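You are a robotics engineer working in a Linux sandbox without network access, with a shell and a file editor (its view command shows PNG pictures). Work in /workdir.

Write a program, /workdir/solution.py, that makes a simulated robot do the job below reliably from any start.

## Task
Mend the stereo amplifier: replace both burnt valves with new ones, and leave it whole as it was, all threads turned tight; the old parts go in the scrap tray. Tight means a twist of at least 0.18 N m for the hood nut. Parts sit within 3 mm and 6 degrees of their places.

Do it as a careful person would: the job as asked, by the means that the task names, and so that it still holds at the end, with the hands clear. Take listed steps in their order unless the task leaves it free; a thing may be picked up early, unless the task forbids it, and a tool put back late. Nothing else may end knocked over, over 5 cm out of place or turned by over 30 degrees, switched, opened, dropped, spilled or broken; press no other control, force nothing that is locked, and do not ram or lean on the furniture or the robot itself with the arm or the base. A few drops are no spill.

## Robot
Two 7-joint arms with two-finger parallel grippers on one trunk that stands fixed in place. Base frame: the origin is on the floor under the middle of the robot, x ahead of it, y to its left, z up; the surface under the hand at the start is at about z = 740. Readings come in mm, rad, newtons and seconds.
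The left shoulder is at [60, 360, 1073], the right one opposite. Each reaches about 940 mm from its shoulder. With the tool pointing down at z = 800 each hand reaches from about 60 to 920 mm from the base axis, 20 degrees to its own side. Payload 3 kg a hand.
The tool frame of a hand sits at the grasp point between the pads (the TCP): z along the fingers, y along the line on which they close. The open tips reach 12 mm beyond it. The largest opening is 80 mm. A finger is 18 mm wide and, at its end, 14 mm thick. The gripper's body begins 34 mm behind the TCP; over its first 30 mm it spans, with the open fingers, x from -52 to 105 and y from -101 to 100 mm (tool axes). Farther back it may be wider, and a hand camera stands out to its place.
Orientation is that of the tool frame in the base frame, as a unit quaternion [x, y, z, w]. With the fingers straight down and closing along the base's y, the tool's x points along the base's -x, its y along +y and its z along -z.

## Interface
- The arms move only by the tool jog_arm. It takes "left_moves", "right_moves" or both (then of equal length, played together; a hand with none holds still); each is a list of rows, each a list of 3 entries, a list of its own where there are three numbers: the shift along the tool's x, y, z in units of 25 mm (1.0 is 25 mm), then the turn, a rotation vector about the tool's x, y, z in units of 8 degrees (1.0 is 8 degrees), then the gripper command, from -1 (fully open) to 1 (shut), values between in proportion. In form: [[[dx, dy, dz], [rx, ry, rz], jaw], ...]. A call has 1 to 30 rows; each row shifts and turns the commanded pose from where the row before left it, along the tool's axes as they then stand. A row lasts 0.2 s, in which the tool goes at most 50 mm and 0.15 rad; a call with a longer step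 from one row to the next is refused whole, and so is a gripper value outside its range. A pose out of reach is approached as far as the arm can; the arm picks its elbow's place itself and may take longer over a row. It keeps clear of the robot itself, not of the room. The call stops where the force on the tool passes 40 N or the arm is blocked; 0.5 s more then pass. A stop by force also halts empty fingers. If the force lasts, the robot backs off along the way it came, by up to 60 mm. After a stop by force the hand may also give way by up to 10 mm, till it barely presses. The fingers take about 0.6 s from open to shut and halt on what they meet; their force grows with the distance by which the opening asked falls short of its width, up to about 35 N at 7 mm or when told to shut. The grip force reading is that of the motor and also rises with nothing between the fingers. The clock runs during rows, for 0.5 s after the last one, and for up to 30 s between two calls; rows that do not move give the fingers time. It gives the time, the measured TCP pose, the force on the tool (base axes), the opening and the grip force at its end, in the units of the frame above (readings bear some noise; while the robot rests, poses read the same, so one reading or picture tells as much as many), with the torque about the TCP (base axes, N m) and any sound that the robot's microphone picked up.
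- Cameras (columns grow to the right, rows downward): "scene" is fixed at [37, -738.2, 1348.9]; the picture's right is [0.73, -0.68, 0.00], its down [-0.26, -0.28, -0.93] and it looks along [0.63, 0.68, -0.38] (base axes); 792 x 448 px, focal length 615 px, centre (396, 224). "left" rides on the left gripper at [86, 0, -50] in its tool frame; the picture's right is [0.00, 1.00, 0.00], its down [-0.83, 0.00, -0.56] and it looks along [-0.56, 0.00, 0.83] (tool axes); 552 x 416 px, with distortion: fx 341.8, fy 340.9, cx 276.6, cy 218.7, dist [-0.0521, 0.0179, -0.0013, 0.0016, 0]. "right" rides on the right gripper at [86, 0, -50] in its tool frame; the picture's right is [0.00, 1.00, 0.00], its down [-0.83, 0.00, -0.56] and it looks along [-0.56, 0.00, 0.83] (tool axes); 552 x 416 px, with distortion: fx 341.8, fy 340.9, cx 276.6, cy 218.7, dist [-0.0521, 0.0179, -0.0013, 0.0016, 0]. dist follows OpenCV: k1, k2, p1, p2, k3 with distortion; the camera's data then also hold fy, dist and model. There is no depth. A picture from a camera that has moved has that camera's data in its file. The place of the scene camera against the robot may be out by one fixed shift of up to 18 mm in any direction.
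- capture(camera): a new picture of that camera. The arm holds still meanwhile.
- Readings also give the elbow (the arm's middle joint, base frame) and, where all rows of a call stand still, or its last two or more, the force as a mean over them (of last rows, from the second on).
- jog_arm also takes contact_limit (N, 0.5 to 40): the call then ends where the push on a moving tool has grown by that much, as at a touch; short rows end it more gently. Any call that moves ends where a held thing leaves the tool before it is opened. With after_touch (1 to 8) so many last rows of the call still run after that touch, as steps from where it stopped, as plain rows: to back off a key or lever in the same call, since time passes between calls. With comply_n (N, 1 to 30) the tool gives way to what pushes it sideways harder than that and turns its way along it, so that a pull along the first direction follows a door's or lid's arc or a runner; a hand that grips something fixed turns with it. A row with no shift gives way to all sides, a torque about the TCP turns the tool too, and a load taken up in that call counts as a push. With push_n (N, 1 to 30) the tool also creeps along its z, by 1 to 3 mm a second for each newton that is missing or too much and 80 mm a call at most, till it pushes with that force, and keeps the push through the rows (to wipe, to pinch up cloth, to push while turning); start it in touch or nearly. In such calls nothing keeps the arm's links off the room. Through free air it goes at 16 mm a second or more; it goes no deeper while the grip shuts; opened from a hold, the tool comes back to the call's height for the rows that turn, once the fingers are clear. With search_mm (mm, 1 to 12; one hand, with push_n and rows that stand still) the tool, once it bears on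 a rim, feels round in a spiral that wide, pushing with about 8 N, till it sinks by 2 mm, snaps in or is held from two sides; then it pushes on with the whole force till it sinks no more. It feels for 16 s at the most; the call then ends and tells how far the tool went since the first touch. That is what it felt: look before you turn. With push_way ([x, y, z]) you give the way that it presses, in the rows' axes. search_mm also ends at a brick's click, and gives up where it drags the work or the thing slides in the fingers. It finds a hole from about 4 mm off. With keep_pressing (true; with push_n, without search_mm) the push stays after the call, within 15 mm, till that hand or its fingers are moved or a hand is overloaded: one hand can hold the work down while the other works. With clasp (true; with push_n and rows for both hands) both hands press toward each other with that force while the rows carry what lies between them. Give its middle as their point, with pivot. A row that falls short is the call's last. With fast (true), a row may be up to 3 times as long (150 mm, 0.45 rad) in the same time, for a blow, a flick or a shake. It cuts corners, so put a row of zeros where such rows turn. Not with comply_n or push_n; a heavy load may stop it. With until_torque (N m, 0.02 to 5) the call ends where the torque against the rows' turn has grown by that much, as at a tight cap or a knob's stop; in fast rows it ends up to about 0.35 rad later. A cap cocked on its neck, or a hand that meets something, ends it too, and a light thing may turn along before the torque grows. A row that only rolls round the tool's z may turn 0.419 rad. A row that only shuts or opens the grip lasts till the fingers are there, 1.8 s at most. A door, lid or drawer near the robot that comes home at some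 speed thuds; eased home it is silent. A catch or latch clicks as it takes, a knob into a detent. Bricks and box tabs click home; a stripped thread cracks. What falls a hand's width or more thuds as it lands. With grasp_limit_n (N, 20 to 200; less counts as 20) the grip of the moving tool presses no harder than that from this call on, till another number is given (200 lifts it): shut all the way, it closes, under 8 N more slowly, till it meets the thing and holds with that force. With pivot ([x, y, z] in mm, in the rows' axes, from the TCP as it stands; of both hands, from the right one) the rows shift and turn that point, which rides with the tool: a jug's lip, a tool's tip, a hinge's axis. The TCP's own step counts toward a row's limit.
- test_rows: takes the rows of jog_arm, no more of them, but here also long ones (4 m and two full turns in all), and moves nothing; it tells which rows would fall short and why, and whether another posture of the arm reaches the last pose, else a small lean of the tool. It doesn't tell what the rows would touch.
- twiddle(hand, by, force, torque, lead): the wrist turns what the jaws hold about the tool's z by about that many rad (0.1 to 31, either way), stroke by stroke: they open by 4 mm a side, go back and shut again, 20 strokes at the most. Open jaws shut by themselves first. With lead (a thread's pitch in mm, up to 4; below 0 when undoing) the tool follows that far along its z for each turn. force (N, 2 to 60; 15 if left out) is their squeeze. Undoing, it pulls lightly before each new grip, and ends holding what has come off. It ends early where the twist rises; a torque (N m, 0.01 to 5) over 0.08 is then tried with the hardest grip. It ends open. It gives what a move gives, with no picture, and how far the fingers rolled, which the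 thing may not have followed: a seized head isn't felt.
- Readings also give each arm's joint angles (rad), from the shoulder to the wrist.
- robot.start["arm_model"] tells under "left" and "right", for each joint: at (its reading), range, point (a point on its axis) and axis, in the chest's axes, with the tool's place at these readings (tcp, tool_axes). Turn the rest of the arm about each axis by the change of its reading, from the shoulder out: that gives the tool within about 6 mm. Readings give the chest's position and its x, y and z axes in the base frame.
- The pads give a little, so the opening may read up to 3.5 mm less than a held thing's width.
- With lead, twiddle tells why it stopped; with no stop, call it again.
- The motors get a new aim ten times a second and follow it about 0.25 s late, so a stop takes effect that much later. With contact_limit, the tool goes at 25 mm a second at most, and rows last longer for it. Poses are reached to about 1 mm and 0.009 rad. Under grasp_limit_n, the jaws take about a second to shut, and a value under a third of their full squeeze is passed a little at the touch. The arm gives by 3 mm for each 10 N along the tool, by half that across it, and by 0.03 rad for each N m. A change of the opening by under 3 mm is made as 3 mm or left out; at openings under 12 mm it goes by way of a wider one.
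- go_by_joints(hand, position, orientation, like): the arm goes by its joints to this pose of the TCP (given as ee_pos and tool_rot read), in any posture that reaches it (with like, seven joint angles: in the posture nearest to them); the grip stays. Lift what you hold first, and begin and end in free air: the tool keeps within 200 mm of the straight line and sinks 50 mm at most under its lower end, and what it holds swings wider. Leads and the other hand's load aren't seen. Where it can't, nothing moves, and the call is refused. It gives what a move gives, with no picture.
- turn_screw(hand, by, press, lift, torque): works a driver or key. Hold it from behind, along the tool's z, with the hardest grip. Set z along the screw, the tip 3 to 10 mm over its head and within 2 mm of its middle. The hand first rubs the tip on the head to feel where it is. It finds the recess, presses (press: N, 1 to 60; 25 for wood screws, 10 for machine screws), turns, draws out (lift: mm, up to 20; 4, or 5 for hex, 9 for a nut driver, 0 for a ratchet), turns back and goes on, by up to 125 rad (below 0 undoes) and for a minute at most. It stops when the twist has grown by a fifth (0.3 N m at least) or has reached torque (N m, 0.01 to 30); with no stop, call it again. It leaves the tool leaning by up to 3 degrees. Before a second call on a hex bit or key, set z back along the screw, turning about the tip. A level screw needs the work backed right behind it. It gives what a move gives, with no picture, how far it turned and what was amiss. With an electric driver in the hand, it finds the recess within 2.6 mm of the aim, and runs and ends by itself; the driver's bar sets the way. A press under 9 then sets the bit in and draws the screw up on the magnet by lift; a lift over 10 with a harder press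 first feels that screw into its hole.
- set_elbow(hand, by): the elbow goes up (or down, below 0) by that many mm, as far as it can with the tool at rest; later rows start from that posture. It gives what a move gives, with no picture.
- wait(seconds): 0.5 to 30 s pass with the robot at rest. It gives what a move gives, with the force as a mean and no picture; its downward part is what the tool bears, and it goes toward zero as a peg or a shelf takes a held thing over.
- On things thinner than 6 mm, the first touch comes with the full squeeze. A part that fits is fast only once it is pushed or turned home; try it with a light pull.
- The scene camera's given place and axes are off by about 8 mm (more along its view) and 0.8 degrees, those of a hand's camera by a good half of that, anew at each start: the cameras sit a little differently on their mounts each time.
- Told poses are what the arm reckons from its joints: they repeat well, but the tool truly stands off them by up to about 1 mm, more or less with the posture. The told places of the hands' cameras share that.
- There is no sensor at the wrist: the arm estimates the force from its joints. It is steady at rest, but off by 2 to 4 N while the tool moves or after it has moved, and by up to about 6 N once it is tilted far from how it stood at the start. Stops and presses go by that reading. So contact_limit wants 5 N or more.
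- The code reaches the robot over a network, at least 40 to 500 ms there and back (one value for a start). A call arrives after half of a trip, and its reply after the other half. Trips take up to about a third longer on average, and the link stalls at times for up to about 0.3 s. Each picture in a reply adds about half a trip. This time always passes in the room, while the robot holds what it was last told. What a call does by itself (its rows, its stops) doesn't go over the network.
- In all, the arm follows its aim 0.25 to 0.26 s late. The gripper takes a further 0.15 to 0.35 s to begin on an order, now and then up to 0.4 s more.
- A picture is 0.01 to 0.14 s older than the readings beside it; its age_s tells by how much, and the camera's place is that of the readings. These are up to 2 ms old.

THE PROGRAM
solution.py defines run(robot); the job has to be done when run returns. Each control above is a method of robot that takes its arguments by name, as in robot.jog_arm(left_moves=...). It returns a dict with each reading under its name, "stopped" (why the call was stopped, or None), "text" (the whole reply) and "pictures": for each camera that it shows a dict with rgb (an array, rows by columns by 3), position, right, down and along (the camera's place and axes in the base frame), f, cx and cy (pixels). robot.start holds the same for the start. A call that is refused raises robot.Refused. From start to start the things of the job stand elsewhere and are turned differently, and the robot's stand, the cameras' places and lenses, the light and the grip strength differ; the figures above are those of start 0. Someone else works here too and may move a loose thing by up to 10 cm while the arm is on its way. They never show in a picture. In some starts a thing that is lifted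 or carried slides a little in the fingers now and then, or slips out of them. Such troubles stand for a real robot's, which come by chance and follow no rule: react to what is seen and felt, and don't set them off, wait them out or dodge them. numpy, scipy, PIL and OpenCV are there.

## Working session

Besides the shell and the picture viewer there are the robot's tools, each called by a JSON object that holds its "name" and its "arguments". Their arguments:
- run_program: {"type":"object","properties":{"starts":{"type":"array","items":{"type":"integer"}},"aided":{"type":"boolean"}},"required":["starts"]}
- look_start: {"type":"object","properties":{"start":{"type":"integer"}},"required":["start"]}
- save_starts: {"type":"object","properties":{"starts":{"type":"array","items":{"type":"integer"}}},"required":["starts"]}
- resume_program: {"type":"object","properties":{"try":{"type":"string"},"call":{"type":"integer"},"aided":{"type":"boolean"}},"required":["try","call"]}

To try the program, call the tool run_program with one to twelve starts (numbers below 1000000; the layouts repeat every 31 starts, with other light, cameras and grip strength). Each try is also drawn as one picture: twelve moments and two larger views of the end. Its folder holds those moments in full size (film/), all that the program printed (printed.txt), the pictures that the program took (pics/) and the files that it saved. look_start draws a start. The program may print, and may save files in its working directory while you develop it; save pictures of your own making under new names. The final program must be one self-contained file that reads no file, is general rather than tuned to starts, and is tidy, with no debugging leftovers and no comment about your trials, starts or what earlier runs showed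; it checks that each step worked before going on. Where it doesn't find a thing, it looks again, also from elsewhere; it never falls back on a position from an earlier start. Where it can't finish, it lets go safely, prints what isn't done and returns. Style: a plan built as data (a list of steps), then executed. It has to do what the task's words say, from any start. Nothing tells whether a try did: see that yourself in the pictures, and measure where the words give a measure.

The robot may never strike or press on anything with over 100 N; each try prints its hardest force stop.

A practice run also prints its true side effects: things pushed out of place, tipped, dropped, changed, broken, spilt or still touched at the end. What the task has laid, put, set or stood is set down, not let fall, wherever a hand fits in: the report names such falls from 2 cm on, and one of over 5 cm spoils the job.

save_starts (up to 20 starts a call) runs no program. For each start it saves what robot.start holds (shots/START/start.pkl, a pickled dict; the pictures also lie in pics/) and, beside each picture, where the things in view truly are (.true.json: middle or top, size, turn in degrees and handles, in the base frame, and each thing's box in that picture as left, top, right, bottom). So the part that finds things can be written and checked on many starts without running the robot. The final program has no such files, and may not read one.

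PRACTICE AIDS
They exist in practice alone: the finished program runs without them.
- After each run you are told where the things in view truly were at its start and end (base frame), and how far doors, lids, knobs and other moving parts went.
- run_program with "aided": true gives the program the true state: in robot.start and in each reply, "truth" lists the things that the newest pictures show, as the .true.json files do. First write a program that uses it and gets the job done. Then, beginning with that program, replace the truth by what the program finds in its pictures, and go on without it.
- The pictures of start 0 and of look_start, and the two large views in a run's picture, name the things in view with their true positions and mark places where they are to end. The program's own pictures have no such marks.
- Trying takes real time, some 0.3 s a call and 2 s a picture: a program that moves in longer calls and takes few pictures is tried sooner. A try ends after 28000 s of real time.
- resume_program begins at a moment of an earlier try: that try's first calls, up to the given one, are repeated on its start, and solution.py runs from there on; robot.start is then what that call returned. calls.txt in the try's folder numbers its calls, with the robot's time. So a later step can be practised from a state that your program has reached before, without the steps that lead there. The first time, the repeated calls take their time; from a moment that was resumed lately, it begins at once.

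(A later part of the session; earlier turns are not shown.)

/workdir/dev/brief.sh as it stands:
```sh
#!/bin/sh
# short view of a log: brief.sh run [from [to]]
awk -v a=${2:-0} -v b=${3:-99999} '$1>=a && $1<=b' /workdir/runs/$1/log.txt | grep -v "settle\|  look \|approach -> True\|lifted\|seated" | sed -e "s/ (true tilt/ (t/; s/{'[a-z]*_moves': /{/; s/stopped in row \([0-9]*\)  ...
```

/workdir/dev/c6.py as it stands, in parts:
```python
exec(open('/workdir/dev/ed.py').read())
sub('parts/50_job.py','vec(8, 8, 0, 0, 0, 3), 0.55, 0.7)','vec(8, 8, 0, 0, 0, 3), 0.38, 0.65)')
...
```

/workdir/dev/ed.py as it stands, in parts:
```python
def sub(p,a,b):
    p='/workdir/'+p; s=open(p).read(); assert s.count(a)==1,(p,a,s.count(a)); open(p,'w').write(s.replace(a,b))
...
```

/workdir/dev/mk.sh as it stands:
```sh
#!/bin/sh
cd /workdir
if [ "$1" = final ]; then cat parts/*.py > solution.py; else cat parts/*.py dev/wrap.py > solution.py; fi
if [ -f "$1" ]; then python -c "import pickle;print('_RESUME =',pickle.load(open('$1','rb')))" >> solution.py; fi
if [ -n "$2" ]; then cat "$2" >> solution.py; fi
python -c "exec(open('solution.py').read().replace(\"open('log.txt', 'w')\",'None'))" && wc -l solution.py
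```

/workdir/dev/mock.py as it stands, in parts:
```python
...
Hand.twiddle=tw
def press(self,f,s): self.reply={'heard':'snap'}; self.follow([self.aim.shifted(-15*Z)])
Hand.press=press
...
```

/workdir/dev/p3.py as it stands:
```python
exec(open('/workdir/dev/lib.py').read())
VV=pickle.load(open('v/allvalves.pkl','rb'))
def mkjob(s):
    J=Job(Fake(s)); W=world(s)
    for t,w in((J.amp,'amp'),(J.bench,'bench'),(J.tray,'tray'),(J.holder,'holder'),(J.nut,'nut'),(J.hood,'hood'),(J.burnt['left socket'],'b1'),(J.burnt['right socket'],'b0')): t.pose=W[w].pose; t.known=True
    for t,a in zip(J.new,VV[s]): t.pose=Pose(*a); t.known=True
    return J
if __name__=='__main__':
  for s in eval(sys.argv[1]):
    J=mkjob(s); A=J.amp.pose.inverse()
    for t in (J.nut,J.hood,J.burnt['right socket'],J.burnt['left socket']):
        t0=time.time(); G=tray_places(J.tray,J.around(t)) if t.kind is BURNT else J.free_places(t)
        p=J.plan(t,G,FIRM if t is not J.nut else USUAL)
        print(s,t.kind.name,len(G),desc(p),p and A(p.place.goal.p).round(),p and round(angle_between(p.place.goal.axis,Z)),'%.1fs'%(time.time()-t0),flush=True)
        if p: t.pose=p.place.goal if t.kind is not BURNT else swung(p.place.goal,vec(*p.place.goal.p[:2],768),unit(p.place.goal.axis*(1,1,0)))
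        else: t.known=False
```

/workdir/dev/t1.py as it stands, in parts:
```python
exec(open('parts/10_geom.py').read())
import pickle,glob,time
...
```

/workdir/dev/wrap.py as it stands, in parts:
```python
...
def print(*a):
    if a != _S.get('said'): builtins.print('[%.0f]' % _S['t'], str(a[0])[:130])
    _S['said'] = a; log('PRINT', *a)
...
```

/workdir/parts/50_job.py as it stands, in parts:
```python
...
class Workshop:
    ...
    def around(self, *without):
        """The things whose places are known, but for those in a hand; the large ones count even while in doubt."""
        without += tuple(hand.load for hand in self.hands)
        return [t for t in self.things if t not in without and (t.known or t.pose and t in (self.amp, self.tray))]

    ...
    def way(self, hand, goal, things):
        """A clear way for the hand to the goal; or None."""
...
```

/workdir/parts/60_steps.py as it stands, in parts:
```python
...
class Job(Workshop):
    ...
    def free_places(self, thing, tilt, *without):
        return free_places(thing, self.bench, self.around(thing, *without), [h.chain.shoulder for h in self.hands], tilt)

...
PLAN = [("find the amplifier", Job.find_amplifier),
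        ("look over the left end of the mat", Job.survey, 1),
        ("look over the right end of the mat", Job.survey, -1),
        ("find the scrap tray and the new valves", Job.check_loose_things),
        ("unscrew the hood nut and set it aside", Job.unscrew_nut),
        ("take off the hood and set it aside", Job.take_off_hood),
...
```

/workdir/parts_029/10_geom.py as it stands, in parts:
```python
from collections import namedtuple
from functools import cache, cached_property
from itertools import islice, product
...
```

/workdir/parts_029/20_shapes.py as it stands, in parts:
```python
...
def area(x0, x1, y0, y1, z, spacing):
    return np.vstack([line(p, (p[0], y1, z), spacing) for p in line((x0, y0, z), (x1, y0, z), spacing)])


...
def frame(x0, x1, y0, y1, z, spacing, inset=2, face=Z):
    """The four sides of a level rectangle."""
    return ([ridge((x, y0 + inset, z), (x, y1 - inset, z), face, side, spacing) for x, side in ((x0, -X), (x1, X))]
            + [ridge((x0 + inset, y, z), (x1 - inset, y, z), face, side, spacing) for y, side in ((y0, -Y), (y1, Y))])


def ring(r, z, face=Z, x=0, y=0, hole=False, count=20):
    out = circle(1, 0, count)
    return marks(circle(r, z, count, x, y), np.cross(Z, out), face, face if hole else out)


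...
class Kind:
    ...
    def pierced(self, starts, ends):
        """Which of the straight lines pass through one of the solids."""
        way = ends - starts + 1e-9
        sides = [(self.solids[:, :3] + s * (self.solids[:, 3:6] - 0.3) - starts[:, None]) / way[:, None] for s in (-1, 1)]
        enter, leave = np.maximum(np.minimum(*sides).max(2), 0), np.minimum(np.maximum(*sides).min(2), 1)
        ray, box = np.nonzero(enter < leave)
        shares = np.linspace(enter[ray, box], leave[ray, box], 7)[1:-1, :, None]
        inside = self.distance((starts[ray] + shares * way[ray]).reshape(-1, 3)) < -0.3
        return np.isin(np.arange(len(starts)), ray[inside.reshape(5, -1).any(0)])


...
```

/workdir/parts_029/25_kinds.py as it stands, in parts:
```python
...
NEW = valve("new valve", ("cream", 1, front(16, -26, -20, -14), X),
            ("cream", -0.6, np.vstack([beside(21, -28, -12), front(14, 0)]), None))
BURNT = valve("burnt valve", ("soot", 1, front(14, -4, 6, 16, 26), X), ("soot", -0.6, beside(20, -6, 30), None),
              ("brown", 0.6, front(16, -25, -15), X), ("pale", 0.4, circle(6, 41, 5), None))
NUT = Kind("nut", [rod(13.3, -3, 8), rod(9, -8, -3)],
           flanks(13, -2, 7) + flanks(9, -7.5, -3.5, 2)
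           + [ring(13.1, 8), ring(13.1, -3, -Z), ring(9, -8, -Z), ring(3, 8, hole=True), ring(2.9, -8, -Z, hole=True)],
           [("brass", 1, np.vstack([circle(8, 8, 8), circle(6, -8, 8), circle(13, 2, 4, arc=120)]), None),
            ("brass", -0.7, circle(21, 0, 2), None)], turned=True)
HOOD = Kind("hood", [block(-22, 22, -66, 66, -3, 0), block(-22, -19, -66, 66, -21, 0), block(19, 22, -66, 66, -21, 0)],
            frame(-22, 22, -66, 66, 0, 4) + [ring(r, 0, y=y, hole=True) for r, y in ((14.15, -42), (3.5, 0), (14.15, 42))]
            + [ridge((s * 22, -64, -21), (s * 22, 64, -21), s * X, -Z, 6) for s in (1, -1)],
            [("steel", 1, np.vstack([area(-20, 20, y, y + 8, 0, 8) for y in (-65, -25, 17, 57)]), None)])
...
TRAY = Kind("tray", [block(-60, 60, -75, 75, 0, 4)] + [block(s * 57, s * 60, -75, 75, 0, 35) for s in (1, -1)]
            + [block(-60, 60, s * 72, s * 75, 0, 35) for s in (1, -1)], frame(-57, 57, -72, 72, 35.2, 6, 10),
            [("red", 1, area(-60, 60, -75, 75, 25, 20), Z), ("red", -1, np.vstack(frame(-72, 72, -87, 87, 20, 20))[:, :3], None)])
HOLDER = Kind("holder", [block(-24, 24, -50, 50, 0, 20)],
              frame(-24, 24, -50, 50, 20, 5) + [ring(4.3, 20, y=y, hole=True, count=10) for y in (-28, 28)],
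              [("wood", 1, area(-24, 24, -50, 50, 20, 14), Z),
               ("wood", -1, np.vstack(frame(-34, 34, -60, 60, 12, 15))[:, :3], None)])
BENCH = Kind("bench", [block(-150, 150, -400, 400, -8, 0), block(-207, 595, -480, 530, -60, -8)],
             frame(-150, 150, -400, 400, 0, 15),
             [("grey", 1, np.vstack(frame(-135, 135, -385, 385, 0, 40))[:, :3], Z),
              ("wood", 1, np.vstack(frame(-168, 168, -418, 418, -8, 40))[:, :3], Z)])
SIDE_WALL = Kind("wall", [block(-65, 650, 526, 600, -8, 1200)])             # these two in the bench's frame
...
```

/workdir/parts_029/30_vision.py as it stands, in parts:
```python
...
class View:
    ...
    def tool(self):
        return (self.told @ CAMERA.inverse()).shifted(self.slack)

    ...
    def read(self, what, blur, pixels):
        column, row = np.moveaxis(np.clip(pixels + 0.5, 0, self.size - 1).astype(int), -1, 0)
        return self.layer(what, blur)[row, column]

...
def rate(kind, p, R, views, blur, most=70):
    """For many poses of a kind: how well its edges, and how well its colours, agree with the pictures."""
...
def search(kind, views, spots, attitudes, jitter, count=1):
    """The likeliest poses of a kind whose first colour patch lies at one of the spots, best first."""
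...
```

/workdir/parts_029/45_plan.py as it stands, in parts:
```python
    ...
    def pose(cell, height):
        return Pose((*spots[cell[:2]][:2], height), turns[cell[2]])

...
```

```bash
cd /workdir && sed -i "s/def press(self,f,s): self.reply={'heard':'snap'}; self.follow(\[self.aim.shifted(-15\*Z)\])/def press(self,f,s): self.follow([self.aim.shifted(-15*Z)]); return True\nHand.lift_elbow=lambda s:None/" dev/mock.py && grep -l Traceback runs/0[12]*/log.txt; grep "left the tool\|slipped out\|slid too far\|not clearly seen" runs/0*/log.txt | grep -v CHAOS | grep PRINT | cut -c6-170 > /tmp/s.txt; for r in $(cut -d/ -f1 /tmp/s.txt | sort -u); do c=$(grep -c CHAOS runs/$r/log.txt); echo "$r chaos=$c"; grep "^$r/" /tmp/s.txt | cut -d: -f2- | sed 's/PRINT While trying to//'; done | head -120; ls -d runs/0{17,18,19,20,21,22,23,24,25,26,29}_* | cut -c6-8 | uniq -c
```

```text
runs/016_start5/log.txt
018_start23 chaos=0
 506.6  plug a new valve into the right socket: the new valve is not clearly seen in the hand.
 566.2  plug a new valve into the right socket: the new valve is not clearly seen in the hand.
 626.5  plug a new valve into the right socket: the new valve is not clearly seen in the hand.
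 687.1  plug a new valve into the right socket: the new valve is not clearly seen in the hand.
 748.5  plug a new valve into the right socket: the new valve is not clearly seen in the hand.
018_start5 chaos=0
 692.0  plug a new valve into the right socket: the new valve has slid too far in the fingers.
020_start0 chaos=0
 706.9  screw the hood nut on tight: the nut slipped out of the fingers.
021_start1 chaos=3
 458.3  put the right burnt valve in the scrap tray: the burnt valve slipped out of the fingers.
 830.0  plug a new valve into the left socket: the new valve slipped out of the fingers.
 969.4  put the hood back on: the hood slipped out of the fingers.
021_start11 chaos=5
 304.9  unscrew the hood nut and set it aside: the nut slipped out of the fingers.
 434.2  put the left burnt valve in the scrap tray: the burnt valve slipped out of the fingers.
 479.0  plug a new valve into the right socket: the new valve slipped out of the fingers.
 689.4  plug a new valve into the left socket: the new valve slipped out of the fingers.
 793.4  screw the hood nut on tight: the nut slipped out of the fingers.
021_start15 chaos=4
 294.2  unscrew the hood nut and set it aside: the nut slipped out of the fingers.
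 417.2  put the left burnt valve in the scrap tray: the burnt valve slipped out of the fingers.
 636.7  plug a new valve into the right socket: the new valve slipped out of the fingers.
 825.1  plug a new valve into the left socket: the new valve slipped out of the fingers.
 855.5  plug a new valve into the left socket: the new valve slipped out of the fingers.
021_start21 chaos=2
 403.6  put the right burnt valve in the scrap tray: the burnt valve slipped out of the fingers.
 457.1  put the left burnt valve in the scrap tray: the burnt valve slipped out of the fingers.
021_start24 chaos=3
 318.2  unscrew the hood nut and set it aside: the nut slipped out of the fingers.
 385.3  put the right burnt valve in the scrap tray: the burnt valve slipped out of the fingers.
2923.1  put the left burnt valve in the scrap tray: the burnt valve slipped out of the fingers.
021_start28 chaos=1
 419.1  put the left burnt valve in the scrap tray: the burnt valve slipped out of the fingers.
021_start6 chaos=2
 347.4  take off the hood and set it aside: the hood slipped out of the fingers.
 591.2  put the hood back on: the hood slipped out of the fingers.
021_start9 chaos=3
 309.9  unscrew the hood nut and set it aside: the nut slipped out of the fingers.
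 385.2  put the right burnt valve in the scrap tray: the burnt valve slipped out of the fingers.
 537.7  put the left burnt valve in the scrap tray: the burnt valve slipped out of the fingers.
025_start1 chaos=4
 325.4  unscrew the hood nut and set it aside: the nut slipped out of the fingers.
 481.8  put the right burnt valve in the scrap tray: the burnt valve slipped out of the fingers.
 753.7  plug a new valve into the right socket: the new valve slipped out of the fingers.
 961.2  put the hood back on: the hood slipped out of the fingers.
025_start10 chaos=3
 332.0  take off the hood and set it aside: the hood slipped out of the fingers.
 569.1  put the left burnt valve in the scrap tray: the burnt valve slipped out of the fingers.
 694.6  plug a new valve into the left socket: the new valve slipped out of the fingers.
025_start17 chaos=4
 426.1  unscrew the hood nut and set it aside: the nut slipped out of the fingers.
 717.6  plug a new valve into the right socket: the new valve slipped out of the fingers.
 862.8  plug a new valve into the left socket: the new valve slipped out of the fingers.
 926.6  put the hood back on: the hood slipped out of the fingers.
025_start24 chaos=1
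 446.9  put the right burnt valve in the scrap tray: the burnt valve slipped out of the fingers.
025_start28 chaos=6
 425.5  unscrew the hood nut and set it aside: the nut slipped out of the fingers.
 561.6  take off the hood and set it aside: the hood slipped out of the fingers.
 649.7  put the left burnt valve in the scrap tray: the burnt valve slipped out of the fingers.
 794.3  plug a new valve into the right socket: the new valve slipped out of the fingers.
 893.0  plug a new valve into the left socket: the new valve slipped out of the fingers.
1040.4  put the hood back on: the hood slipped out of the fingers.
025_start6 chaos=2
 312.1  unscrew the hood nut and set it aside: the nut slipped out of the fingers.
 345.4  take off the hood and set it aside: the hood slipped out of the fingers.
026_start109 chaos=0
 312.5  unscrew the hood nut and set it aside: the nut slipped out of the fingers.
029_start125 chaos=0
 687.1  screw the hood nut on tight: the nut slipped out of the fingers.
029_start126 chaos=0
 308.1  unscrew the hood nut and set it aside: the nut slipped out of the fingers.
      2 017
      2 018
      2 019
      6 020
      8 021
      1 022
      1 023
      1 024
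      6 025
     12 026
     12 029
```

```bash
cd /workdir && awk 'length>120 {print FILENAME":"FNR": "$0}' parts/*.py; cat parts/*.py > /tmp/f.py; python -m pyflakes /tmp/f.py 2>&1 | head; python - <<'EOF'
import re,ast
s=open('/tmp/f.py').read()
t=ast.parse(s)
names=[n.name for n in ast.walk(t) if isinstance(n,(ast.FunctionDef,ast.ClassDef))]
names+=[x.id for n in t.body if isinstance(n,ast.Assign) for a in n.targets for x in ast.walk(a) if isinstance(x,ast.Name)]
for n in set(names):
    if len(re.findall(r'\b'+n+r'\b',s))<2: print('unused',n)
for a in set(re.findall(r'self\.(\w+)',s)):
    if len(re.findall(r'\.'+a+r'\b',s))<2 and not re.search(r'def '+a+r'\b',s): print('attr',a)
EOF
```

```text
parts/20_shapes.py:97:         sides = [(self.solids[:, :3] + s * (self.solids[:, 3:6] - 0.3) - starts[:, None]) / way[:, None] for s in (-1, 1)]
parts/25_kinds.py:7:                for x, y0, y1, z0, z1 in ((6.5, 0, 14, 9, 12), (9, 0, 14, -8, 9), (9, 5, 20, -15, -8), (9, 9, 26, -34, -15))]
parts/25_kinds.py:46:             frame(-22, 22, -66, 66, 0, 4) + [ring(r, 0, y=y, hole=True) for r, y in ((14.15, -42), (3.5, 0), (14.15, 42))]
parts/25_kinds.py:57:            [("green", 1, np.vstack([area(-48, -25, -125, 125, 48, 22)] + [area(-25, 55, s * 75, s * 125, 48, 22) for s in (1, -1)]
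parts/25_kinds.py:64:             [("red", 1, area(-60, 60, -75, 75, 25, 20), Z), ("red", -1, np.vstack(frame(-72, 72, -87, 87, 20, 20))[:, :3], None)])
parts/30_vision.py:142:                     J[:, column:column + 6] = sign * np.c_[pull @ pose.R, np.radians(np.cross(points - pose.p, pull) @ pose.R)]
parts/30_vision.py:231:         score = sum(rate(v.fingers, v.tool.p - shifts @ v.told.R.T, np.tile(v.tool.R, (len(shifts), 1, 1)), [v], blur)[0]
parts/45_plan.py:11: OUTPOSTS = vec((108, 0, -50), (-52, 0, -47), *product((-21, 21), (-93, 93), [-34]))        # corners of the gripper's body
parts/60_steps.py:19:         return free_places(thing, self.bench, self.around(thing, *without), [h.chain.shoulder for h in self.hands], tilt)
python3.13: No module named pyflakes
unused __call__
unused run
unused __matmul__
attr REST
```

```bash
cd /workdir && cat > /tmp/e1.py <<'EOF'
exec(open('/workdir/dev/ed.py').read())
sub('parts/10_geom.py','from collections import namedtuple\n','''"""Mends the stereo amplifier: nut and hood off, burnt valves into the scrap tray, new valves in, hood and nut on.

Each kind of thing has a model of its shape and colours, which is fitted to the pictures. Grips, resting places and
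ways are chosen from what has been seen. PLAN, at the end, lists the steps; a step that goes wrong is tried anew after
the hands have been freed and what went astray has been found. Lengths are in mm and turns in degrees, unless noted.
"""
from collections import namedtuple
''')
sub('parts/20_shapes.py','''        way = ends - starts + 1e-9
        sides = [(self.solids[:, :3] + s * (self.solids[:, 3:6] - 0.3) - starts[:, None]) / way[:, None] for s in (-1, 1)]
''','''        way, middles, halves = ends - starts + 1e-9, self.solids[:, :3], self.solids[:, 3:6] - 0.3
        sides = [(middles + s * halves - starts[:, None]) / way[:, None] for s in (-1, 1)]
''')
sub('parts/20_shapes.py','''def ring(r, z, face=Z''','''def border(x0, x1, y0, y1, z, spacing):
    """Points along the sides of a level rectangle."""
    return np.vstack(frame(x0, x1, y0, y1, z, spacing))[:, :3]


def ring(r, z, face=Z''')
K='parts/25_kinds.py'
sub(K,'''               for x, y0, y1, z0, z1 in ((6.5, 0, 14, 9, 12), (9, 0, 14, -8, 9), (9, 5, 20, -15, -8), (9, 9, 26, -34, -15))]
''','''               for x, y0, y1, z0, z1 in ((6.5, 0, 14, 9, 12), (9, 0, 14, -8, 9),
                                         (9, 5, 20, -15, -8), (9, 9, 26, -34, -15))]
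''')
sub(K,'''            frame(-22, 22, -66, 66, 0, 4) + [ring(r, 0, y=y, hole=True) for r, y in ((14.15, -42), (3.5, 0), (14.15, 42))]
''','''            frame(-22, 22, -66, 66, 0, 4)
            + [ring(r, 0, y=y, hole=True) for r, y in ((14.15, -42), (3.5, 0), (14.15, 42))]
''')
sub(K,'''           [("green", 1, np.vstack([area(-48, -25, -125, 125, 48, 22)] + [area(-25, 55, s * 75, s * 125, 48, 22) for s in (1, -1)]
                                   + [area(25, 55, -75, 75, 48, 22)]), Z),
            ("green", -1, np.vstack(frame(-70, 140, -150, 150, 35, 30))[:, :3], None),
''','''           [("green", 1, np.vstack([area(-48, -25, -125, 125, 48, 22), area(-25, 55, 75, 125, 48, 22),
                                    area(-25, 55, -75, -125, 48, 22), area(25, 55, -75, 75, 48, 22)]), Z),
            ("green", -1, border(-70, 140, -150, 150, 35, 30), None),
''')
sub(K,'np.vstack(frame(-72, 72, -87, 87, 20, 20))[:, :3]','border(-72, 72, -87, 87, 20, 20)')
sub(K,'''              [("wood", 1, area(-24, 24, -50, 50, 20, 14), Z),
               ("wood", -1, np.vstack(frame(-34, 34, -60, 60, 12, 15))[:, :3], None)])
''','''              [("wood", 1, area(-24, 24, -50, 50, 20, 14), Z), ("wood", -1, border(-34, 34, -60, 60, 12, 15), None)])
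''')
sub(K,'np.vstack(frame(-135, 135, -385, 385, 0, 40))[:, :3]','border(-135, 135, -385, 385, 0, 40)')
sub(K,'np.vstack(frame(-168, 168, -418, 418, -8, 40))[:, :3]','border(-168, 168, -418, 418, -8, 40)')
V='parts/30_vision.py'
sub(V,'''                    J[:, column:column + 6] = sign * np.c_[pull @ pose.R, np.radians(np.cross(points - pose.p, pull) @ pose.R)]
''','''                    lever = np.radians(np.cross(points - pose.p, pull))
                    J[:, column:column + 6] = sign * np.c_[pull @ pose.R, lever @ pose.R]
''')
sub(V,'''        score = sum(rate(v.fingers, v.tool.p - shifts @ v.told.R.T, np.tile(v.tool.R, (len(shifts), 1, 1)), [v], blur)[0]
                    for v in views)
''','''        score = sum(rate(v.fingers, v.tool.p - shifts @ v.told.R.T, np.tile(v.tool.R, (len(shifts), 1, 1)),
                         [v], blur)[0] for v in views)
''')
sub('parts/45_plan.py','''*product((-21, 21), (-93, 93), [-34]))        # corners of the gripper's body''','''*product((-21, 21), (-93, 93), [-34]))     # the gripper's corners''')
sub('parts/60_steps.py','''        return free_places(thing, self.bench, self.around(thing, *without), [h.chain.shoulder for h in self.hands], tilt)
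''','''        shoulders = [hand.chain.shoulder for hand in self.hands]
        return free_places(thing, self.bench, self.around(thing, *without), shoulders, tilt)
''')
EOF
python /tmp/e1.py; awk 'length>120 {print FILENAME":"FNR": "$0}' parts/*.py; cat > /tmp/cmp.py <<'EOF'
import glob,numpy as np
def L(d):
    g={}; exec(''.join(open(f).read() for f in sorted(glob.glob(f'/workdir/{d}/*.py'))),g); return g
a,b=L('parts'),L('parts_029')
for k in 'AMP HOOD TRAY HOLDER BENCH NUT NEW BURNT'.split():
    print(k,np.allclose(a[k].edges,b[k].edges),all(np.allclose(p[2],q[2]) for p,q in zip(a[k].patches,b[k].patches)))
print(np.allclose(a['gripper'](30).solids,b['gripper'](30).solids))
EOF
python /tmp/cmp.py; export OMP_NUM_THREADS=1; (python dev/p4.py '[16]' > /tmp/m1.txt 2>&1 &  python dev/p4.py '[18]' > /tmp/m2.txt 2>&1; wait); sh dev/ms.sh
```

```text
AMP True True
HOOD True True
TRAY True True
HOLDER True True
BENCH True True
NUT True True
NEW True True
BURNT True True
True
16 1083 63s nut:r0/0.1 >[175, -288]0.9 z[9] max 87 mean 68 hoo:l0/1.3 >[175, 288]3.8 z[9] max 76 mean 67 z[9] max 79 mean 77 z[9] max 142 mean 119 new:l45/0.6 z[9] max 116 mean 101 z[9] max 190 mean 163 z[7] max 204 mean 169 new:r-90/3.6 >[-65, 352]6.8 NR new:l45/1.0 z[9] max 138 mean 105 hoo:l0/0.9
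18 1042 78s nut:r0/0.1 >[175, -176]0.9 z[8] max 84 mean 68 hoo:r0/1.3 >[175, -320]3.3 z[9] max 76 mean 68 z[9] max 78 mean 76 z[9] max 139 mean 118 z[7] max 88 mean 83 new:r90/0.4 >[-65, 368]3.2 new:r45/0.7 z[9] max 136 mean 94 z[9] max 190 mean 163 new:r-105/4.3 >[-65, 352]7.2 z[5] max 64 mean 64 c
```

```bash
cd /workdir && sh dev/mk.sh
```

```text
1819 solution.py
```

{"name": "run_program", "arguments": {"starts": [155,161,165,170,171,173,175,179,181,183], "aided": true}}

```text
start 155: the program ran to its end; ended at 1006 s after 432 calls; force stops 0; side effects: none; picture: runs/034_start155/film.png
truly, at the start (base frame, mm): valve hood middle [754.0, 52.0, 862.0], turned -90.0 degrees; new valve middle [817.0, 355.0, 763.0], turned 1.0 degrees; new valve middle [847.0, 252.0, 763.0], turned 138.0 degrees; hood nut middle [754.0, 52.0, 881.0], turned -90.0 degrees; burnt valve middle [754.0, 94.0, 834.0], turned -90.0 degrees; burnt valve middle [754.0, 10.0, 834.0], turned -90.0 degrees; scrap top [779.0, -228.0, 752.0], turned -90.0 degrees; valve holder middle [769.0, 312.0, 758.0], turned -90.0 degrees; stereo amplifier middle [782.0, 52.0, 817.0], turned -90.0 degrees; scrap tray middle [779.0, -228.0, 765.0], turned -90.0 degrees
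truly, at the end (base frame, mm): valve hood middle [754.0, 52.0, 862.0], turned -90.0 degrees; new valve middle [754.0, 10.0, 834.0], turned -62.0 degrees; new valve middle [754.0, 94.0, 834.0], turned 78.0 degrees; hood nut middle [754.0, 52.0, 881.0], turned 37.0 degrees; burnt valve middle [743.0, -234.0, 768.0], turned -1.0 degrees; burnt valve middle [778.0, -217.0, 768.0], turned 170.0 degrees; scrap top [779.0, -228.0, 752.0], turned -90.0 degrees
[316] While trying to unscrew the hood nut and set it aside: the nut slipped out of the fingers.
[574] While trying to plug a new valve into the right socket: the new valve slipped out of the fingers.
[1006] The amplifier is mended.
robot 1006 s, real 1796 s, cpu 150 s, 432 calls, 52 looks

start 161: the program ran to its end; ended at 978 s after 407 calls; force stops 0; side effects: none; picture: runs/034_start161/film.png
truly, at the start (base frame, mm): valve hood middle [654.0, -48.0, 862.0], turned -90.0 degrees; new valve middle [599.0, 299.0, 764.0], turned 124.0 degrees; new valve middle [653.0, 141.0, 764.0], turned 177.0 degrees; hood nut middle [654.0, -48.0, 881.0], turned -90.0 degrees; burnt valve middle [654.0, -6.0, 834.0], turned -90.0 degrees; burnt valve middle [654.0, -90.0, 834.0], turned -90.0 degrees; scrap top [679.0, -328.0, 752.0], turned -90.0 degrees; scrap tray middle [679.0, -328.0, 765.0], turned -90.0 degrees; stereo amplifier middle [682.0, -48.0, 817.0], turned -90.0 degrees; valve holder middle [669.0, 212.0, 758.0], turned -90.0 degrees; kit board middle [709.0, -48.0, 744.0], turned -90.0 degrees
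truly, at the end (base frame, mm): valve hood middle [654.0, -49.0, 862.0], turned -90.0 degrees; new valve middle [654.0, -90.0, 834.0], turned -51.0 degrees; new valve middle [654.0, -6.0, 834.0], turned 36.0 degrees; hood nut middle [654.0, -48.0, 881.0], turned -123.0 degrees; burnt valve middle [679.0, -290.0, 768.0], turned -90.0 degrees; burnt valve middle [680.0, -347.0, 768.0], turned 88.0 degrees; scrap top [679.0, -328.0, 752.0], turned -90.0 degrees
truly, parts that move: teal mailer right front ear turns from 90 (shut) to 0 (open) degrees: -0 at the start, -0 to -0 on the way, -0 at the end; teal mailer front wall turns from 90 (shut) to 0 (open) degrees: 0 at the start, 0 to 0 on the way, 0 at the end; teal mailer left front ear turns from 90 (shut) to 0 (open) degrees: -0 at the start, -0 to -0 on the way, -0 at the end
[978] The amplifier is mended.
robot 978 s, real 1787 s, cpu 143 s, 407 calls, 47 looks

start 165: the program ran to its end; ended at 864 s after 349 calls; force stops 0; side effects: none; picture: runs/034_start165/film.png
truly, at the start (base frame, mm): valve hood middle [704.0, -48.0, 862.0], turned -90.0 degrees; new valve middle [673.0, 287.0, 764.0], turned -119.0 degrees; new valve middle [651.0, 136.0, 764.0], turned -170.0 degrees; hood nut middle [704.0, -48.0, 881.0], turned -90.0 degrees; burnt valve middle [704.0, -6.0, 834.0], turned -90.0 degrees; burnt valve middle [704.0, -90.0, 834.0], turned -90.0 degrees; scrap top [729.0, -328.0, 752.0], turned -90.0 degrees; valve holder middle [719.0, 212.0, 758.0], turned -90.0 degrees; scrap tray middle [729.0, -328.0, 765.0], turned -90.0 degrees; stereo amplifier middle [732.0, -48.0, 817.0], turned -90.0 degrees
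truly, at the end (base frame, mm): valve hood middle [704.0, -48.0, 862.0], turned -90.0 degrees; new valve middle [704.0, -6.0, 834.0], turned 98.0 degrees; new valve middle [704.0, -90.0, 834.0], turned -71.0 degrees; hood nut middle [704.0, -48.0, 881.0], turned -129.0 degrees; burnt valve middle [738.0, -285.0, 767.0], turned -88.0 degrees; burnt valve middle [724.0, -363.0, 768.0], turned 85.0 degrees; scrap top [729.0, -328.0, 752.0], turned -90.0 degrees
truly, parts that move: teal mailer right front ear turns from 90 (shut) to 0 (open) degrees: -0 at the start, -0 to -0 on the way, -0 at the end; teal mailer front wall turns from 90 (shut) to 0 (open) degrees: 0 at the start, 0 to 0 on the way, 0 at the end; teal mailer left front ear turns from 90 (shut) to 0 (open) degrees: -0 at the start, -0 to -0 on the way, -0 at the end
[864] The amplifier is mended.
robot 864 s, real 1585 s, cpu 112 s, 349 calls, 41 looks

start 170: the program ran to its end; ended at 1037 s after 410 calls; force stops 0; side effects: none; picture: runs/034_start170/film.png
truly, at the start (base frame, mm): valve hood middle [654.0, -48.0, 862.0], turned -90.0 degrees; new valve middle [743.0, 272.0, 764.0], turned -38.0 degrees; new valve middle [628.0, 142.0, 764.0], turned 110.0 degrees; hood nut middle [654.0, -48.0, 881.0], turned -90.0 degrees; burnt valve middle [654.0, -6.0, 834.0], turned -90.0 degrees; burnt valve middle [654.0, -90.0, 834.0], turned -90.0 degrees; scrap top [679.0, -328.0, 752.0], turned -90.0 degrees; valve holder middle [669.0, 212.0, 758.0], turned -90.0 degrees; stereo amplifier middle [682.0, -48.0, 817.0], turned -90.0 degrees; scrap tray middle [679.0, -328.0, 765.0], turned -90.0 degrees
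truly, at the end (base frame, mm): valve hood middle [654.0, -48.0, 862.0], turned -90.0 degrees; new valve middle [654.0, -6.0, 834.0], turned 105.0 degrees; new valve middle [654.0, -90.0, 834.0], turned -115.0 degrees; hood nut middle [654.0, -48.0, 881.0], turned -133.0 degrees; burnt valve middle [677.0, -290.0, 768.0], turned -90.0 degrees; burnt valve middle [683.0, -355.0, 768.0], turned 80.0 degrees; scrap top [679.0, -328.0, 752.0], turned -90.0 degrees
truly, parts that move: teal mailer right front ear turns from 90 (shut) to 0 (open) degrees: -0 at the start, -0 to -0 on the way, -0 at the end; teal mailer front wall turns from 90 (shut) to 0 (open) degrees: 0 at the start, 0 to 0 on the way, 0 at the end; teal mailer left front ear turns from 90 (shut) to 0 (open) degrees: -0 at the start, -0 to -0 on the way, -0 at the end
[1037] The amplifier is mended.
robot 1037 s, real 1838 s, cpu 139 s, 410 calls, 47 looks

start 171: the program ran to its end; ended at 1052 s after 414 calls; force stops 0; side effects: none; picture: runs/034_start171/film.png
truly, at the start (base frame, mm): valve hood middle [454.0, 2.0, 862.0], turned -90.0 degrees; new valve middle [469.0, 375.0, 764.0], turned -46.0 degrees; new valve middle [484.0, 167.0, 764.0], turned -18.0 degrees; hood nut middle [454.0, 2.0, 881.0], turned -90.0 degrees; burnt valve middle [454.0, 44.0, 834.0], turned -90.0 degrees; burnt valve middle [454.0, -40.0, 834.0], turned -90.0 degrees; scrap top [479.0, -278.0, 752.0], turned -90.0 degrees; valve holder middle [469.0, 262.0, 758.0], turned -90.0 degrees; scrap tray middle [479.0, -278.0, 765.0], turned -90.0 degrees; stereo amplifier middle [482.0, 2.0, 817.0], turned -90.0 degrees; kit board middle [509.0, 2.0, 744.0], turned -90.0 degrees
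truly, at the end (base frame, mm): valve hood middle [453.0, 1.0, 862.0], turned -90.0 degrees; new valve middle [454.0, -40.0, 834.0], turned -29.0 degrees; new valve middle [454.0, 44.0, 834.0], turned 104.0 degrees; hood nut middle [454.0, 2.0, 881.0], turned -35.0 degrees; burnt valve middle [480.0, -242.0, 768.0], turned -85.0 degrees; burnt valve middle [478.0, -297.0, 768.0], turned 88.0 degrees; scrap top [479.0, -278.0, 752.0], turned -90.0 degrees
truly, parts that move: teal mailer right front ear turns from 90 (shut) to 0 (open) degrees: -0 at the start, -0 to -0 on the way, -0 at the end; teal mailer front wall turns from 90 (shut) to 0 (open) degrees: 0 at the start, 0 to 0 on the way, 0 at the end
[1052] The amplifier is mended.
robot 1052 s, real 1779 s, cpu 128 s, 414 calls, 46 looks

start 173: the program ran to its end; ended at 677 s after 281 calls; force stops 0; side effects: none; picture: runs/034_start173/film.png
truly, at the start (base frame, mm): valve hood middle [499.0, -426.0, 862.0], turned -135.0 degrees; new valve middle [698.0, -148.0, 763.0], turned 112.0 degrees; new valve middle [639.0, -310.0, 763.0], turned -140.0 degrees; hood nut middle [499.0, -426.0, 881.0], turned -135.0 degrees; burnt valve middle [529.0, -396.0, 834.0], turned -135.0 degrees; burnt valve middle [470.0, -455.0, 834.0], turned -135.0 degrees; scrap top [319.0, -641.0, 752.0], turned -135.0 degrees; scrap tray middle [319.0, -641.0, 765.0], turned -135.0 degrees; stereo amplifier middle [519.0, -446.0, 817.0], turned -135.0 degrees; valve holder middle [694.0, -252.0, 758.0], turned -135.0 degrees; kit board middle [538.0, -465.0, 744.0], turned -135.0 degrees
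truly, at the end (base frame, mm): valve hood middle [398.0, -776.0, 758.0], turned -135.0 degrees; new valve middle [470.0, -456.0, 834.0], turned 108.0 degrees; new valve middle [618.0, -330.0, 763.0], turned -146.0 degrees; hood nut middle [498.0, -673.0, 756.0], turned -93.0 degrees; burnt valve middle [346.0, -616.0, 768.0], turned 42.0 degrees; burnt valve middle [305.0, -660.0, 768.0], turned 41.0 degrees; scrap top [319.0, -641.0, 752.0], turned -135.0 degrees
truly, parts that move: teal mailer right front ear turns from 90 (shut) to 0 (open) degrees: -0 at the start, -0 to -0 on the way, -0 at the end; teal mailer front wall turns from 90 (shut) to 0 (open) degrees: 0 at the start, 0 to 0 on the way, 0 at the end
[602] While trying to plug a new valve into the left socket: the new valve slipped out of the fingers.
[614] While trying to plug a new valve into the left socket: no grip on the new valve was found.
[677] Not done: plug a new valve into the left socket; put the hood back on; screw the hood nut on tight; take the hands clear.
robot 677 s, real 1210 s, cpu 141 s, 281 calls, 38 looks

start 175: the program ran to its end; ended at 1064 s after 436 calls; force stops 0; side effects: none; picture: runs/034_start175/film.png
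truly, at the start (base frame, mm): valve hood middle [754.0, 2.0, 862.0], turned -90.0 degrees; new valve middle [788.0, 332.0, 764.0], turned 177.0 degrees; new valve middle [808.0, 205.0, 764.0], turned 59.0 degrees; hood nut middle [754.0, 2.0, 881.0], turned -90.0 degrees; burnt valve middle [754.0, 44.0, 834.0], turned -90.0 degrees; burnt valve middle [754.0, -40.0, 834.0], turned -90.0 degrees; scrap top [779.0, -278.0, 752.0], turned -90.0 degrees; scrap tray middle [779.0, -278.0, 765.0], turned -90.0 degrees; valve holder middle [769.0, 262.0, 758.0], turned -90.0 degrees
truly, at the end (base frame, mm): valve hood middle [754.0, 2.0, 862.0], turned -90.0 degrees; new valve middle [754.0, -40.0, 834.0], turned -101.0 degrees; new valve middle [754.0, 44.0, 834.0], turned 98.0 degrees; hood nut middle [754.0, 2.0, 881.0], turned -173.0 degrees; burnt valve middle [745.0, -285.0, 768.0], turned -1.0 degrees; burnt valve middle [802.0, -262.0, 768.0], turned 4.0 degrees; scrap top [779.0, -278.0, 752.0], turned -90.0 degrees
truly, parts that move: teal mailer right front ear turns from 90 (shut) to 0 (open) degrees: -0 at the start, -0 to -0 on the way, -0 at the end; teal mailer front wall turns from 90 (shut) to 0 (open) degrees: 0 at the start, 0 to 0 on the way, 0 at the end; teal mailer left front ear turns from 90 (shut) to 0 (open) degrees: -0 at the start, -0 to -0 on the way, -0 at the end
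[692] While trying to plug a new valve into the left socket: the new valve slipped out of the fingers.
[1064] The amplifier is mended.
robot 1064 s, real 1868 s, cpu 151 s, 436 calls, 50 looks

start 179: the program ran to its end; ended at 1030 s after 405 calls; force stops 0; side effects: none; picture: runs/034_start179/film.png
truly, at the start (base frame, mm): valve hood middle [704.0, 52.0, 862.0], turned -90.0 degrees; new valve middle [737.0, 430.0, 763.0], turned -35.0 degrees; new valve middle [770.0, 248.0, 763.0], turned -168.0 degrees; hood nut middle [704.0, 52.0, 881.0], turned -90.0 degrees; burnt valve middle [704.0, 94.0, 834.0], turned -90.0 degrees; burnt valve middle [704.0, 10.0, 834.0], turned -90.0 degrees; scrap top [729.0, -228.0, 752.0], turned -90.0 degrees; valve holder middle [719.0, 312.0, 758.0], turned -90.0 degrees; scrap tray middle [729.0, -228.0, 765.0], turned -90.0 degrees; stereo amplifier middle [732.0, 52.0, 817.0], turned -90.0 degrees
truly, at the end (base frame, mm): valve hood middle [703.0, 53.0, 862.0], turned -90.0 degrees; new valve middle [704.0, 94.0, 834.0], turned 71.0 degrees; new valve middle [704.0, 10.0, 834.0], turned -71.0 degrees; hood nut middle [704.0, 52.0, 881.0], turned 34.0 degrees; burnt valve middle [737.0, -183.0, 768.0], turned -87.0 degrees; burnt valve middle [723.0, -264.0, 768.0], turned 85.0 degrees; scrap top [729.0, -228.0, 752.0], turned -90.0 degrees
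[1030] The amplifier is mended.
robot 1030 s, real 1790 s, cpu 111 s, 405 calls, 47 looks

start 181: the program ran to its end; ended at 1011 s after 405 calls; force stops 0; side effects: none; picture: runs/034_start181/film.png
truly, at the start (base frame, mm): valve hood middle [754.0, 52.0, 862.0], turned -90.0 degrees; new valve middle [704.0, 379.0, 764.0], turned -68.0 degrees; new valve middle [781.0, 223.0, 764.0], turned -34.0 degrees; hood nut middle [754.0, 52.0, 881.0], turned -90.0 degrees; burnt valve middle [754.0, 94.0, 834.0], turned -90.0 degrees; burnt valve middle [754.0, 10.0, 834.0], turned -90.0 degrees; scrap top [779.0, -228.0, 752.0], turned -90.0 degrees; scrap tray middle [779.0, -228.0, 765.0], turned -90.0 degrees
truly, at the end (base frame, mm): valve hood middle [755.0, 53.0, 862.0], turned -90.0 degrees; new valve middle [754.0, 10.0, 834.0], turned -47.0 degrees; new valve middle [754.0, 94.0, 834.0], turned 101.0 degrees; hood nut middle [754.0, 52.0, 881.0], turned 158.0 degrees; burnt valve middle [743.0, -231.0, 768.0], turned -2.0 degrees; burnt valve middle [779.0, -220.0, 768.0], turned 171.0 degrees; scrap top [779.0, -228.0, 752.0], turned -90.0 degrees
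truly, parts that move: teal mailer right front ear turns from 90 (shut) to 0 (open) degrees: -0 at the start, -0 to -0 on the way, -0 at the end; teal mailer front wall turns from 90 (shut) to 0 (open) degrees: 0 at the start, 0 to 0 on the way, 0 at the end; teal mailer left front ear turns from 90 (shut) to 0 (open) degrees: -0 at the start, -0 to -0 on the way, -0 at the end
[1011] The amplifier is mended.
robot 1011 s, real 1856 s, cpu 126 s, 405 calls, 48 looks

start 183: the program ran to its end; ended at 1123 s after 545 calls; force stops 0; side effects: none; picture: runs/034_start183/film.png
truly, at the start (base frame, mm): valve hood middle [604.0, -48.0, 862.0], turned -90.0 degrees; new valve middle [569.0, 312.0, 764.0], turned -76.0 degrees; new valve middle [677.0, 185.0, 764.0], turned -120.0 degrees; hood nut middle [604.0, -48.0, 881.0], turned -90.0 degrees; burnt valve middle [604.0, -6.0, 834.0], turned -90.0 degrees; burnt valve middle [604.0, -90.0, 834.0], turned -90.0 degrees; scrap top [629.0, -328.0, 752.0], turned -90.0 degrees; valve holder middle [619.0, 212.0, 758.0], turned -90.0 degrees; stereo amplifier middle [632.0, -48.0, 817.0], turned -90.0 degrees; scrap tray middle [629.0, -328.0, 765.0], turned -90.0 degrees; kit board middle [659.0, -48.0, 744.0], turned -90.0 degrees
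truly, at the end (base frame, mm): valve hood middle [603.0, -48.0, 862.0], turned -90.0 degrees; new valve middle [604.0, -90.0, 834.0], turned -64.0 degrees; new valve middle [604.0, -6.0, 834.0], turned 35.0 degrees; hood nut middle [604.0, -48.0, 881.0], turned 75.0 degrees; burnt valve middle [629.0, -288.0, 768.0], turned 89.0 degrees; burnt valve middle [632.0, -352.0, 768.0], turned 85.0 degrees; scrap top [629.0, -328.0, 752.0], turned -90.0 degrees
truly, parts that move: teal mailer right front ear turns from 90 (shut) to 0 (open) degrees: -0 at the start, -0 to -0 on the way, -0 at the end; teal mailer right outer wall turns from 90 (shut) to 0 (open) degrees: 0 at the start, 0 to 0 on the way, 0 at the end; teal mailer front wall turns from 90 (shut) to 0 (open) degrees: 0 at the start, 0 to 0 on the way, 0 at the end
[427] While trying to put the left burnt valve in the scrap tray: the burnt valve slipped out of the fingers.
[1123] The amplifier is mended.
robot 1123 s, real 1962 s, cpu 155 s, 545 calls, 70 looks
```

```bash
cd /workdir && for r in 034_start155 034_start173 034_start175 034_start183; do echo == $r; grep -B7 "PRINT.*slipped" runs/$r/log.txt | grep -v "settle\|seen\|approach ->" | sed 's/ q \[[^]]*\]//; s/  */ /g' | cut -c1-230; done; grep -c set_elbow runs/034_*/log.txt; grep blocked runs/034_*/log.txt
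```

```text
== 034_start155
 276.7 #98 jog_arm {'left_moves': 10, 'contact_limit': 8} [754.3 52.3 892.8] F [ 0.1 -0.3 -0.3] w 48.1 | None | 
 313.6 #99 twiddle {'hand': 'left', 'by': -31, 'force': 25, 'lead': np.float64(-1.0)} [753.7 52. 898.4] F [-1.1 -1.1 -1.9] w 26.2 | it has come off its thread and is still held | -8.901
 314.8 shut on 26.2
 316.1 #101 jog_arm {'left_moves': 5} [753.3 52.4 935.7] F [ 0.3 -1.3 -1.7] w 12.8 | stopped in row 5 (left hand): the held thing left the tool; the commanded pose is now the measured one | 
 316.1 PRINT While trying to unscrew the hood nut and set it aside: the nut slipped out of the fingers.
--
 571.2 #243 jog_arm {'left_moves': 10, 'contact_limit': 8} [819.4 376.5 766.7] F [-0.3 -1.6 -0.2] w 50.0 | None | 
 572.9 shut on 27.5
 574.2 #245 jog_arm {'left_moves': 5} [819.8 375.9 803.8] F [ 0.6 -1.2 -2. ] w 0.0 | stopped in row 5 (left hand): the held thing left the tool; the commanded pose is now the measured one | 
 574.2 PRINT While trying to plug a new valve into the right socket: the new valve slipped out of the fingers.
== 034_start173
 599.8 #238 jog_arm {'right_moves': 10, 'contact_limit': 8} [ 654.8 -334.9 770.5] F [-0.3 0. -0.7] w 36.9 | None | 
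 601.0 shut on 27.6
 602.5 #240 jog_arm {'right_moves': 5} [ 654.2 -335.2 813.7] F [-1.2 -2.4 0.3] w 0.0 | stopped in row 5 (right hand): the held thing left the tool; the commanded pose is now the measured one | 
 602.5 PRINT While trying to plug a new valve into the left socket: the new valve slipped out of the fingers.
== 034_start175
 689.6 #295 jog_arm {'left_moves': 10, 'contact_limit': 8} [805.4 186.8 770.4] F [-0.1 0.3 2. ] w 36.6 | None | 
 690.8 shut on 30.6
 692.4 #297 jog_arm {'left_moves': 5} [805.4 186.8 813.1] F [0.2 0.9 0.3] w 0.0 | stopped in row 5 (left hand): the held thing left the tool; the commanded pose is now the measured one | 
 692.4 PRINT While trying to plug a new valve into the left socket: the new valve slipped out of the fingers.
== 034_start183
 423.7 #176 jog_arm {'right_moves': 10, 'contact_limit': 8} [604.4 -5.7 869.1] F [-2.2 -2.8 0.7] w 49.8 | None | 
 425.5 shut on 27.6
 426.9 #178 jog_arm {'right_moves': 5} [604.3 -6.1 911.2] F [-1.3 -2.7 -1. ] w 0.0 | stopped in row 5 (right hand): the held thing left the tool; the commanded pose is now the measured one | 
 426.9 PRINT While trying to put the left burnt valve in the scrap tray: the burnt valve slipped out of the fingers.
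runs/034_start155/log.txt:10
runs/034_start161/log.txt:10
runs/034_start165/log.txt:8
runs/034_start170/log.txt:15
runs/034_start171/log.txt:15
runs/034_start173/log.txt:7
runs/034_start175/log.txt:12
runs/034_start179/log.txt:9
runs/034_start181/log.txt:7
runs/034_start183/log.txt:16
```

```bash
cd /workdir && W=200 sh dev/brief.sh 034_start173 560; ls runs/034_start173/a03*.jpg
```

```text
 566.8 seen new valve [ 468.3 -455.1 860.2] tilt 0.4 dir -85 ERR [-0.7 -0.1 0.2] (t 0 yaw 108.0) moved 0.3 mm 0.6 deg
 566.8 seen amplifier [ 517.9 -445.8 818. ] tilt 0.0 yaw -44.9 ERR [-1.1 0.2 1. ] (t 0 yaw -135.0) moved 1.5 mm 0.2 deg
 568.4 hover -> [-0.3 -0.9 1. ] 0.3 deg
 569.8 #224 jog_arm {4, 'contact_limit': 6} [ 468. -458. 858.2] F [ 4.1 -1.7 -0.1] w 27.9 | None | 
 574.0 #225 jog_arm {5, 'push_n': 28, 'search_mm': 4} [ 468.7 -458.5 842.6] F [ 2.1 -0.7 -0.4] w 27.9 | @5 it sank and bears again, or is held from two sides | snap 
 574.0 release new valve [ 468.9 -455.7 834.6] tilt 0.9 dir -79 ERR [-1.1 0.3 0.6] (t 0 yaw 108.0) w 27.9
 578.3 seen new valve [ 468.8 -455.7 833.8] tilt 1.6 dir -112 ERR [-1.2 0.3 -0.2] (t 0 yaw 108.0) moved 0.8 mm 1.0 deg
 578.3 STEP plug a new valve into the left socket #229
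 578.3 move_over new valve 5.8
 578.3 approach right new valve [ 638.7 -308.1 763.7] tilt 92.0 dir -60 ERR [-0.3 1.9 -0.3] (t 92 yaw -140.0) lean -105 cost 2.9 [ 6.8 0. 28.2]
 595.0 seen new valve [ 639.6 -309.9 764.9] tilt 92.0 dir -60 ERR [0.6 0.1 0.9] (t 92 yaw -140.0) moved 2.3 mm 0.5 deg
 599.8 #238 jog_arm {10, 'contact_limit': 8} [ 654.8 -334.9 770.5] F [-0.3 0. -0.7] w 36.9 | None | 
 601.0 shut on 27.6
 602.5 #240 jog_arm {5} [ 654.2 -335.2 813.7] F [-1.2 -2.4 0.3] w 0.0 | @5 the held thing left the tool | 
 602.5 PRINT While trying to plug a new valve into the left socket: the new valve slipped out of the fingers.
 603.7 FIND new valve [ 638.9 -310.3 808. ] tilt 91.9 dir -60 ERR [20.9 19.7 45. ] (t 92 yaw -146.0)
 613.5 sight 1.04 new valve [ 618.1 -329.1 763.2] tilt 92.0 dir -54 ERR [0.1 0.9 0.2] (t 92 yaw -146.0)
 613.5 seen new valve [ 618.1 -329.1 763.2] tilt 92.0 dir -54 ERR [0.1 0.9 0.2] (t 92 yaw -146.0) 
 613.5 move_over new valve None
 613.5 move_over new valve None
 613.5 PRINT While trying to plug a new valve into the left socket: no grip on the new valve was found.
 613.5 FIND new valve [ 618.1 -329.1 763.2] tilt 92.0 dir -54 ERR [0.1 0.9 0.2] (t 92 yaw -146.0)
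 630.1 sight 1.00 new valve [ 618. -329.3 763.3] tilt 92.0 dir -54 ERR [0. 0.7 0.3] (t 92 yaw -146.0)
 630.1 seen new valve [ 618. -329.3 763.3] tilt 92.0 dir -54 ERR [0. 0.7 0.3] (t 92 yaw -146.0) 
 630.1 move_over new valve None
 630.1 move_over new valve None
 630.1 PRINT While trying to plug a new valve into the left socket: no grip on the new valve was found.
 630.1 FIND new valve [ 618. -329.3 763.3] tilt 92.0 dir -54 ERR [0. 0.7 0.3] (t 92 yaw -146.0)
 646.5 sight 1.04 new valve [ 618.3 -329.1 763.5] tilt 92.0 dir -54 ERR [0.3 0.9 0.5] (t 92 yaw -146.0)
 646.5 seen new valve [ 618.3 -329.1 763.5] tilt 92.0 dir -54 ERR [0.3 0.9 0.5] (t 92 yaw -146.0) 
 646.5 move_over new valve None
 646.5 move_over new valve None
 646.5 PRINT While trying to plug a new valve into the left socket: no grip on the new valve was found.
 646.5 FIND new valve [ 618.3 -329.1 763.5] tilt 92.0 dir -54 ERR [0.3 0.9 0.5] (t 92 yaw -146.0)
 662.9 sight 1.02 new valve [ 617.6 -329.2 763.2] tilt 92.0 dir -55 ERR [-0.4 0.8 0.2] (t 92 yaw -146.0)
 662.9 seen new valve [ 617.6 -329.2 763.2] tilt 92.0 dir -55 ERR [-0.4 0.8 0.2] (t 92 yaw -146.0) 
 662.9 move_over new valve None
 662.9 move_over new valve None
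 662.9 PRINT While trying to plug a new valve into the left socket: no grip on the new valve was found.
 662.9 STEP let go and take the hands clear #277
 677.3 #281 set_elbow {'hand': 'right', 'by': 200} [ 330.3 -480. 1229.2] F [-0.1 -1.2 -2.3] w 40.0 | None | 
 677.3 PRINT Not done: plug a new valve into the left socket; put the hood back on; screw the hood nut on tight; take the hands clear.
 677.3 maxrss 351
runs/034_start173/a030.jpg
runs/034_start173/a031.jpg
runs/034_start173/a032.jpg
runs/034_start173/a033.jpg
runs/034_start173/a034.jpg
runs/034_start173/a035.jpg
runs/034_start173/a036.jpg
runs/034_start173/a037.jpg
runs/034_start173/a038.jpg
```

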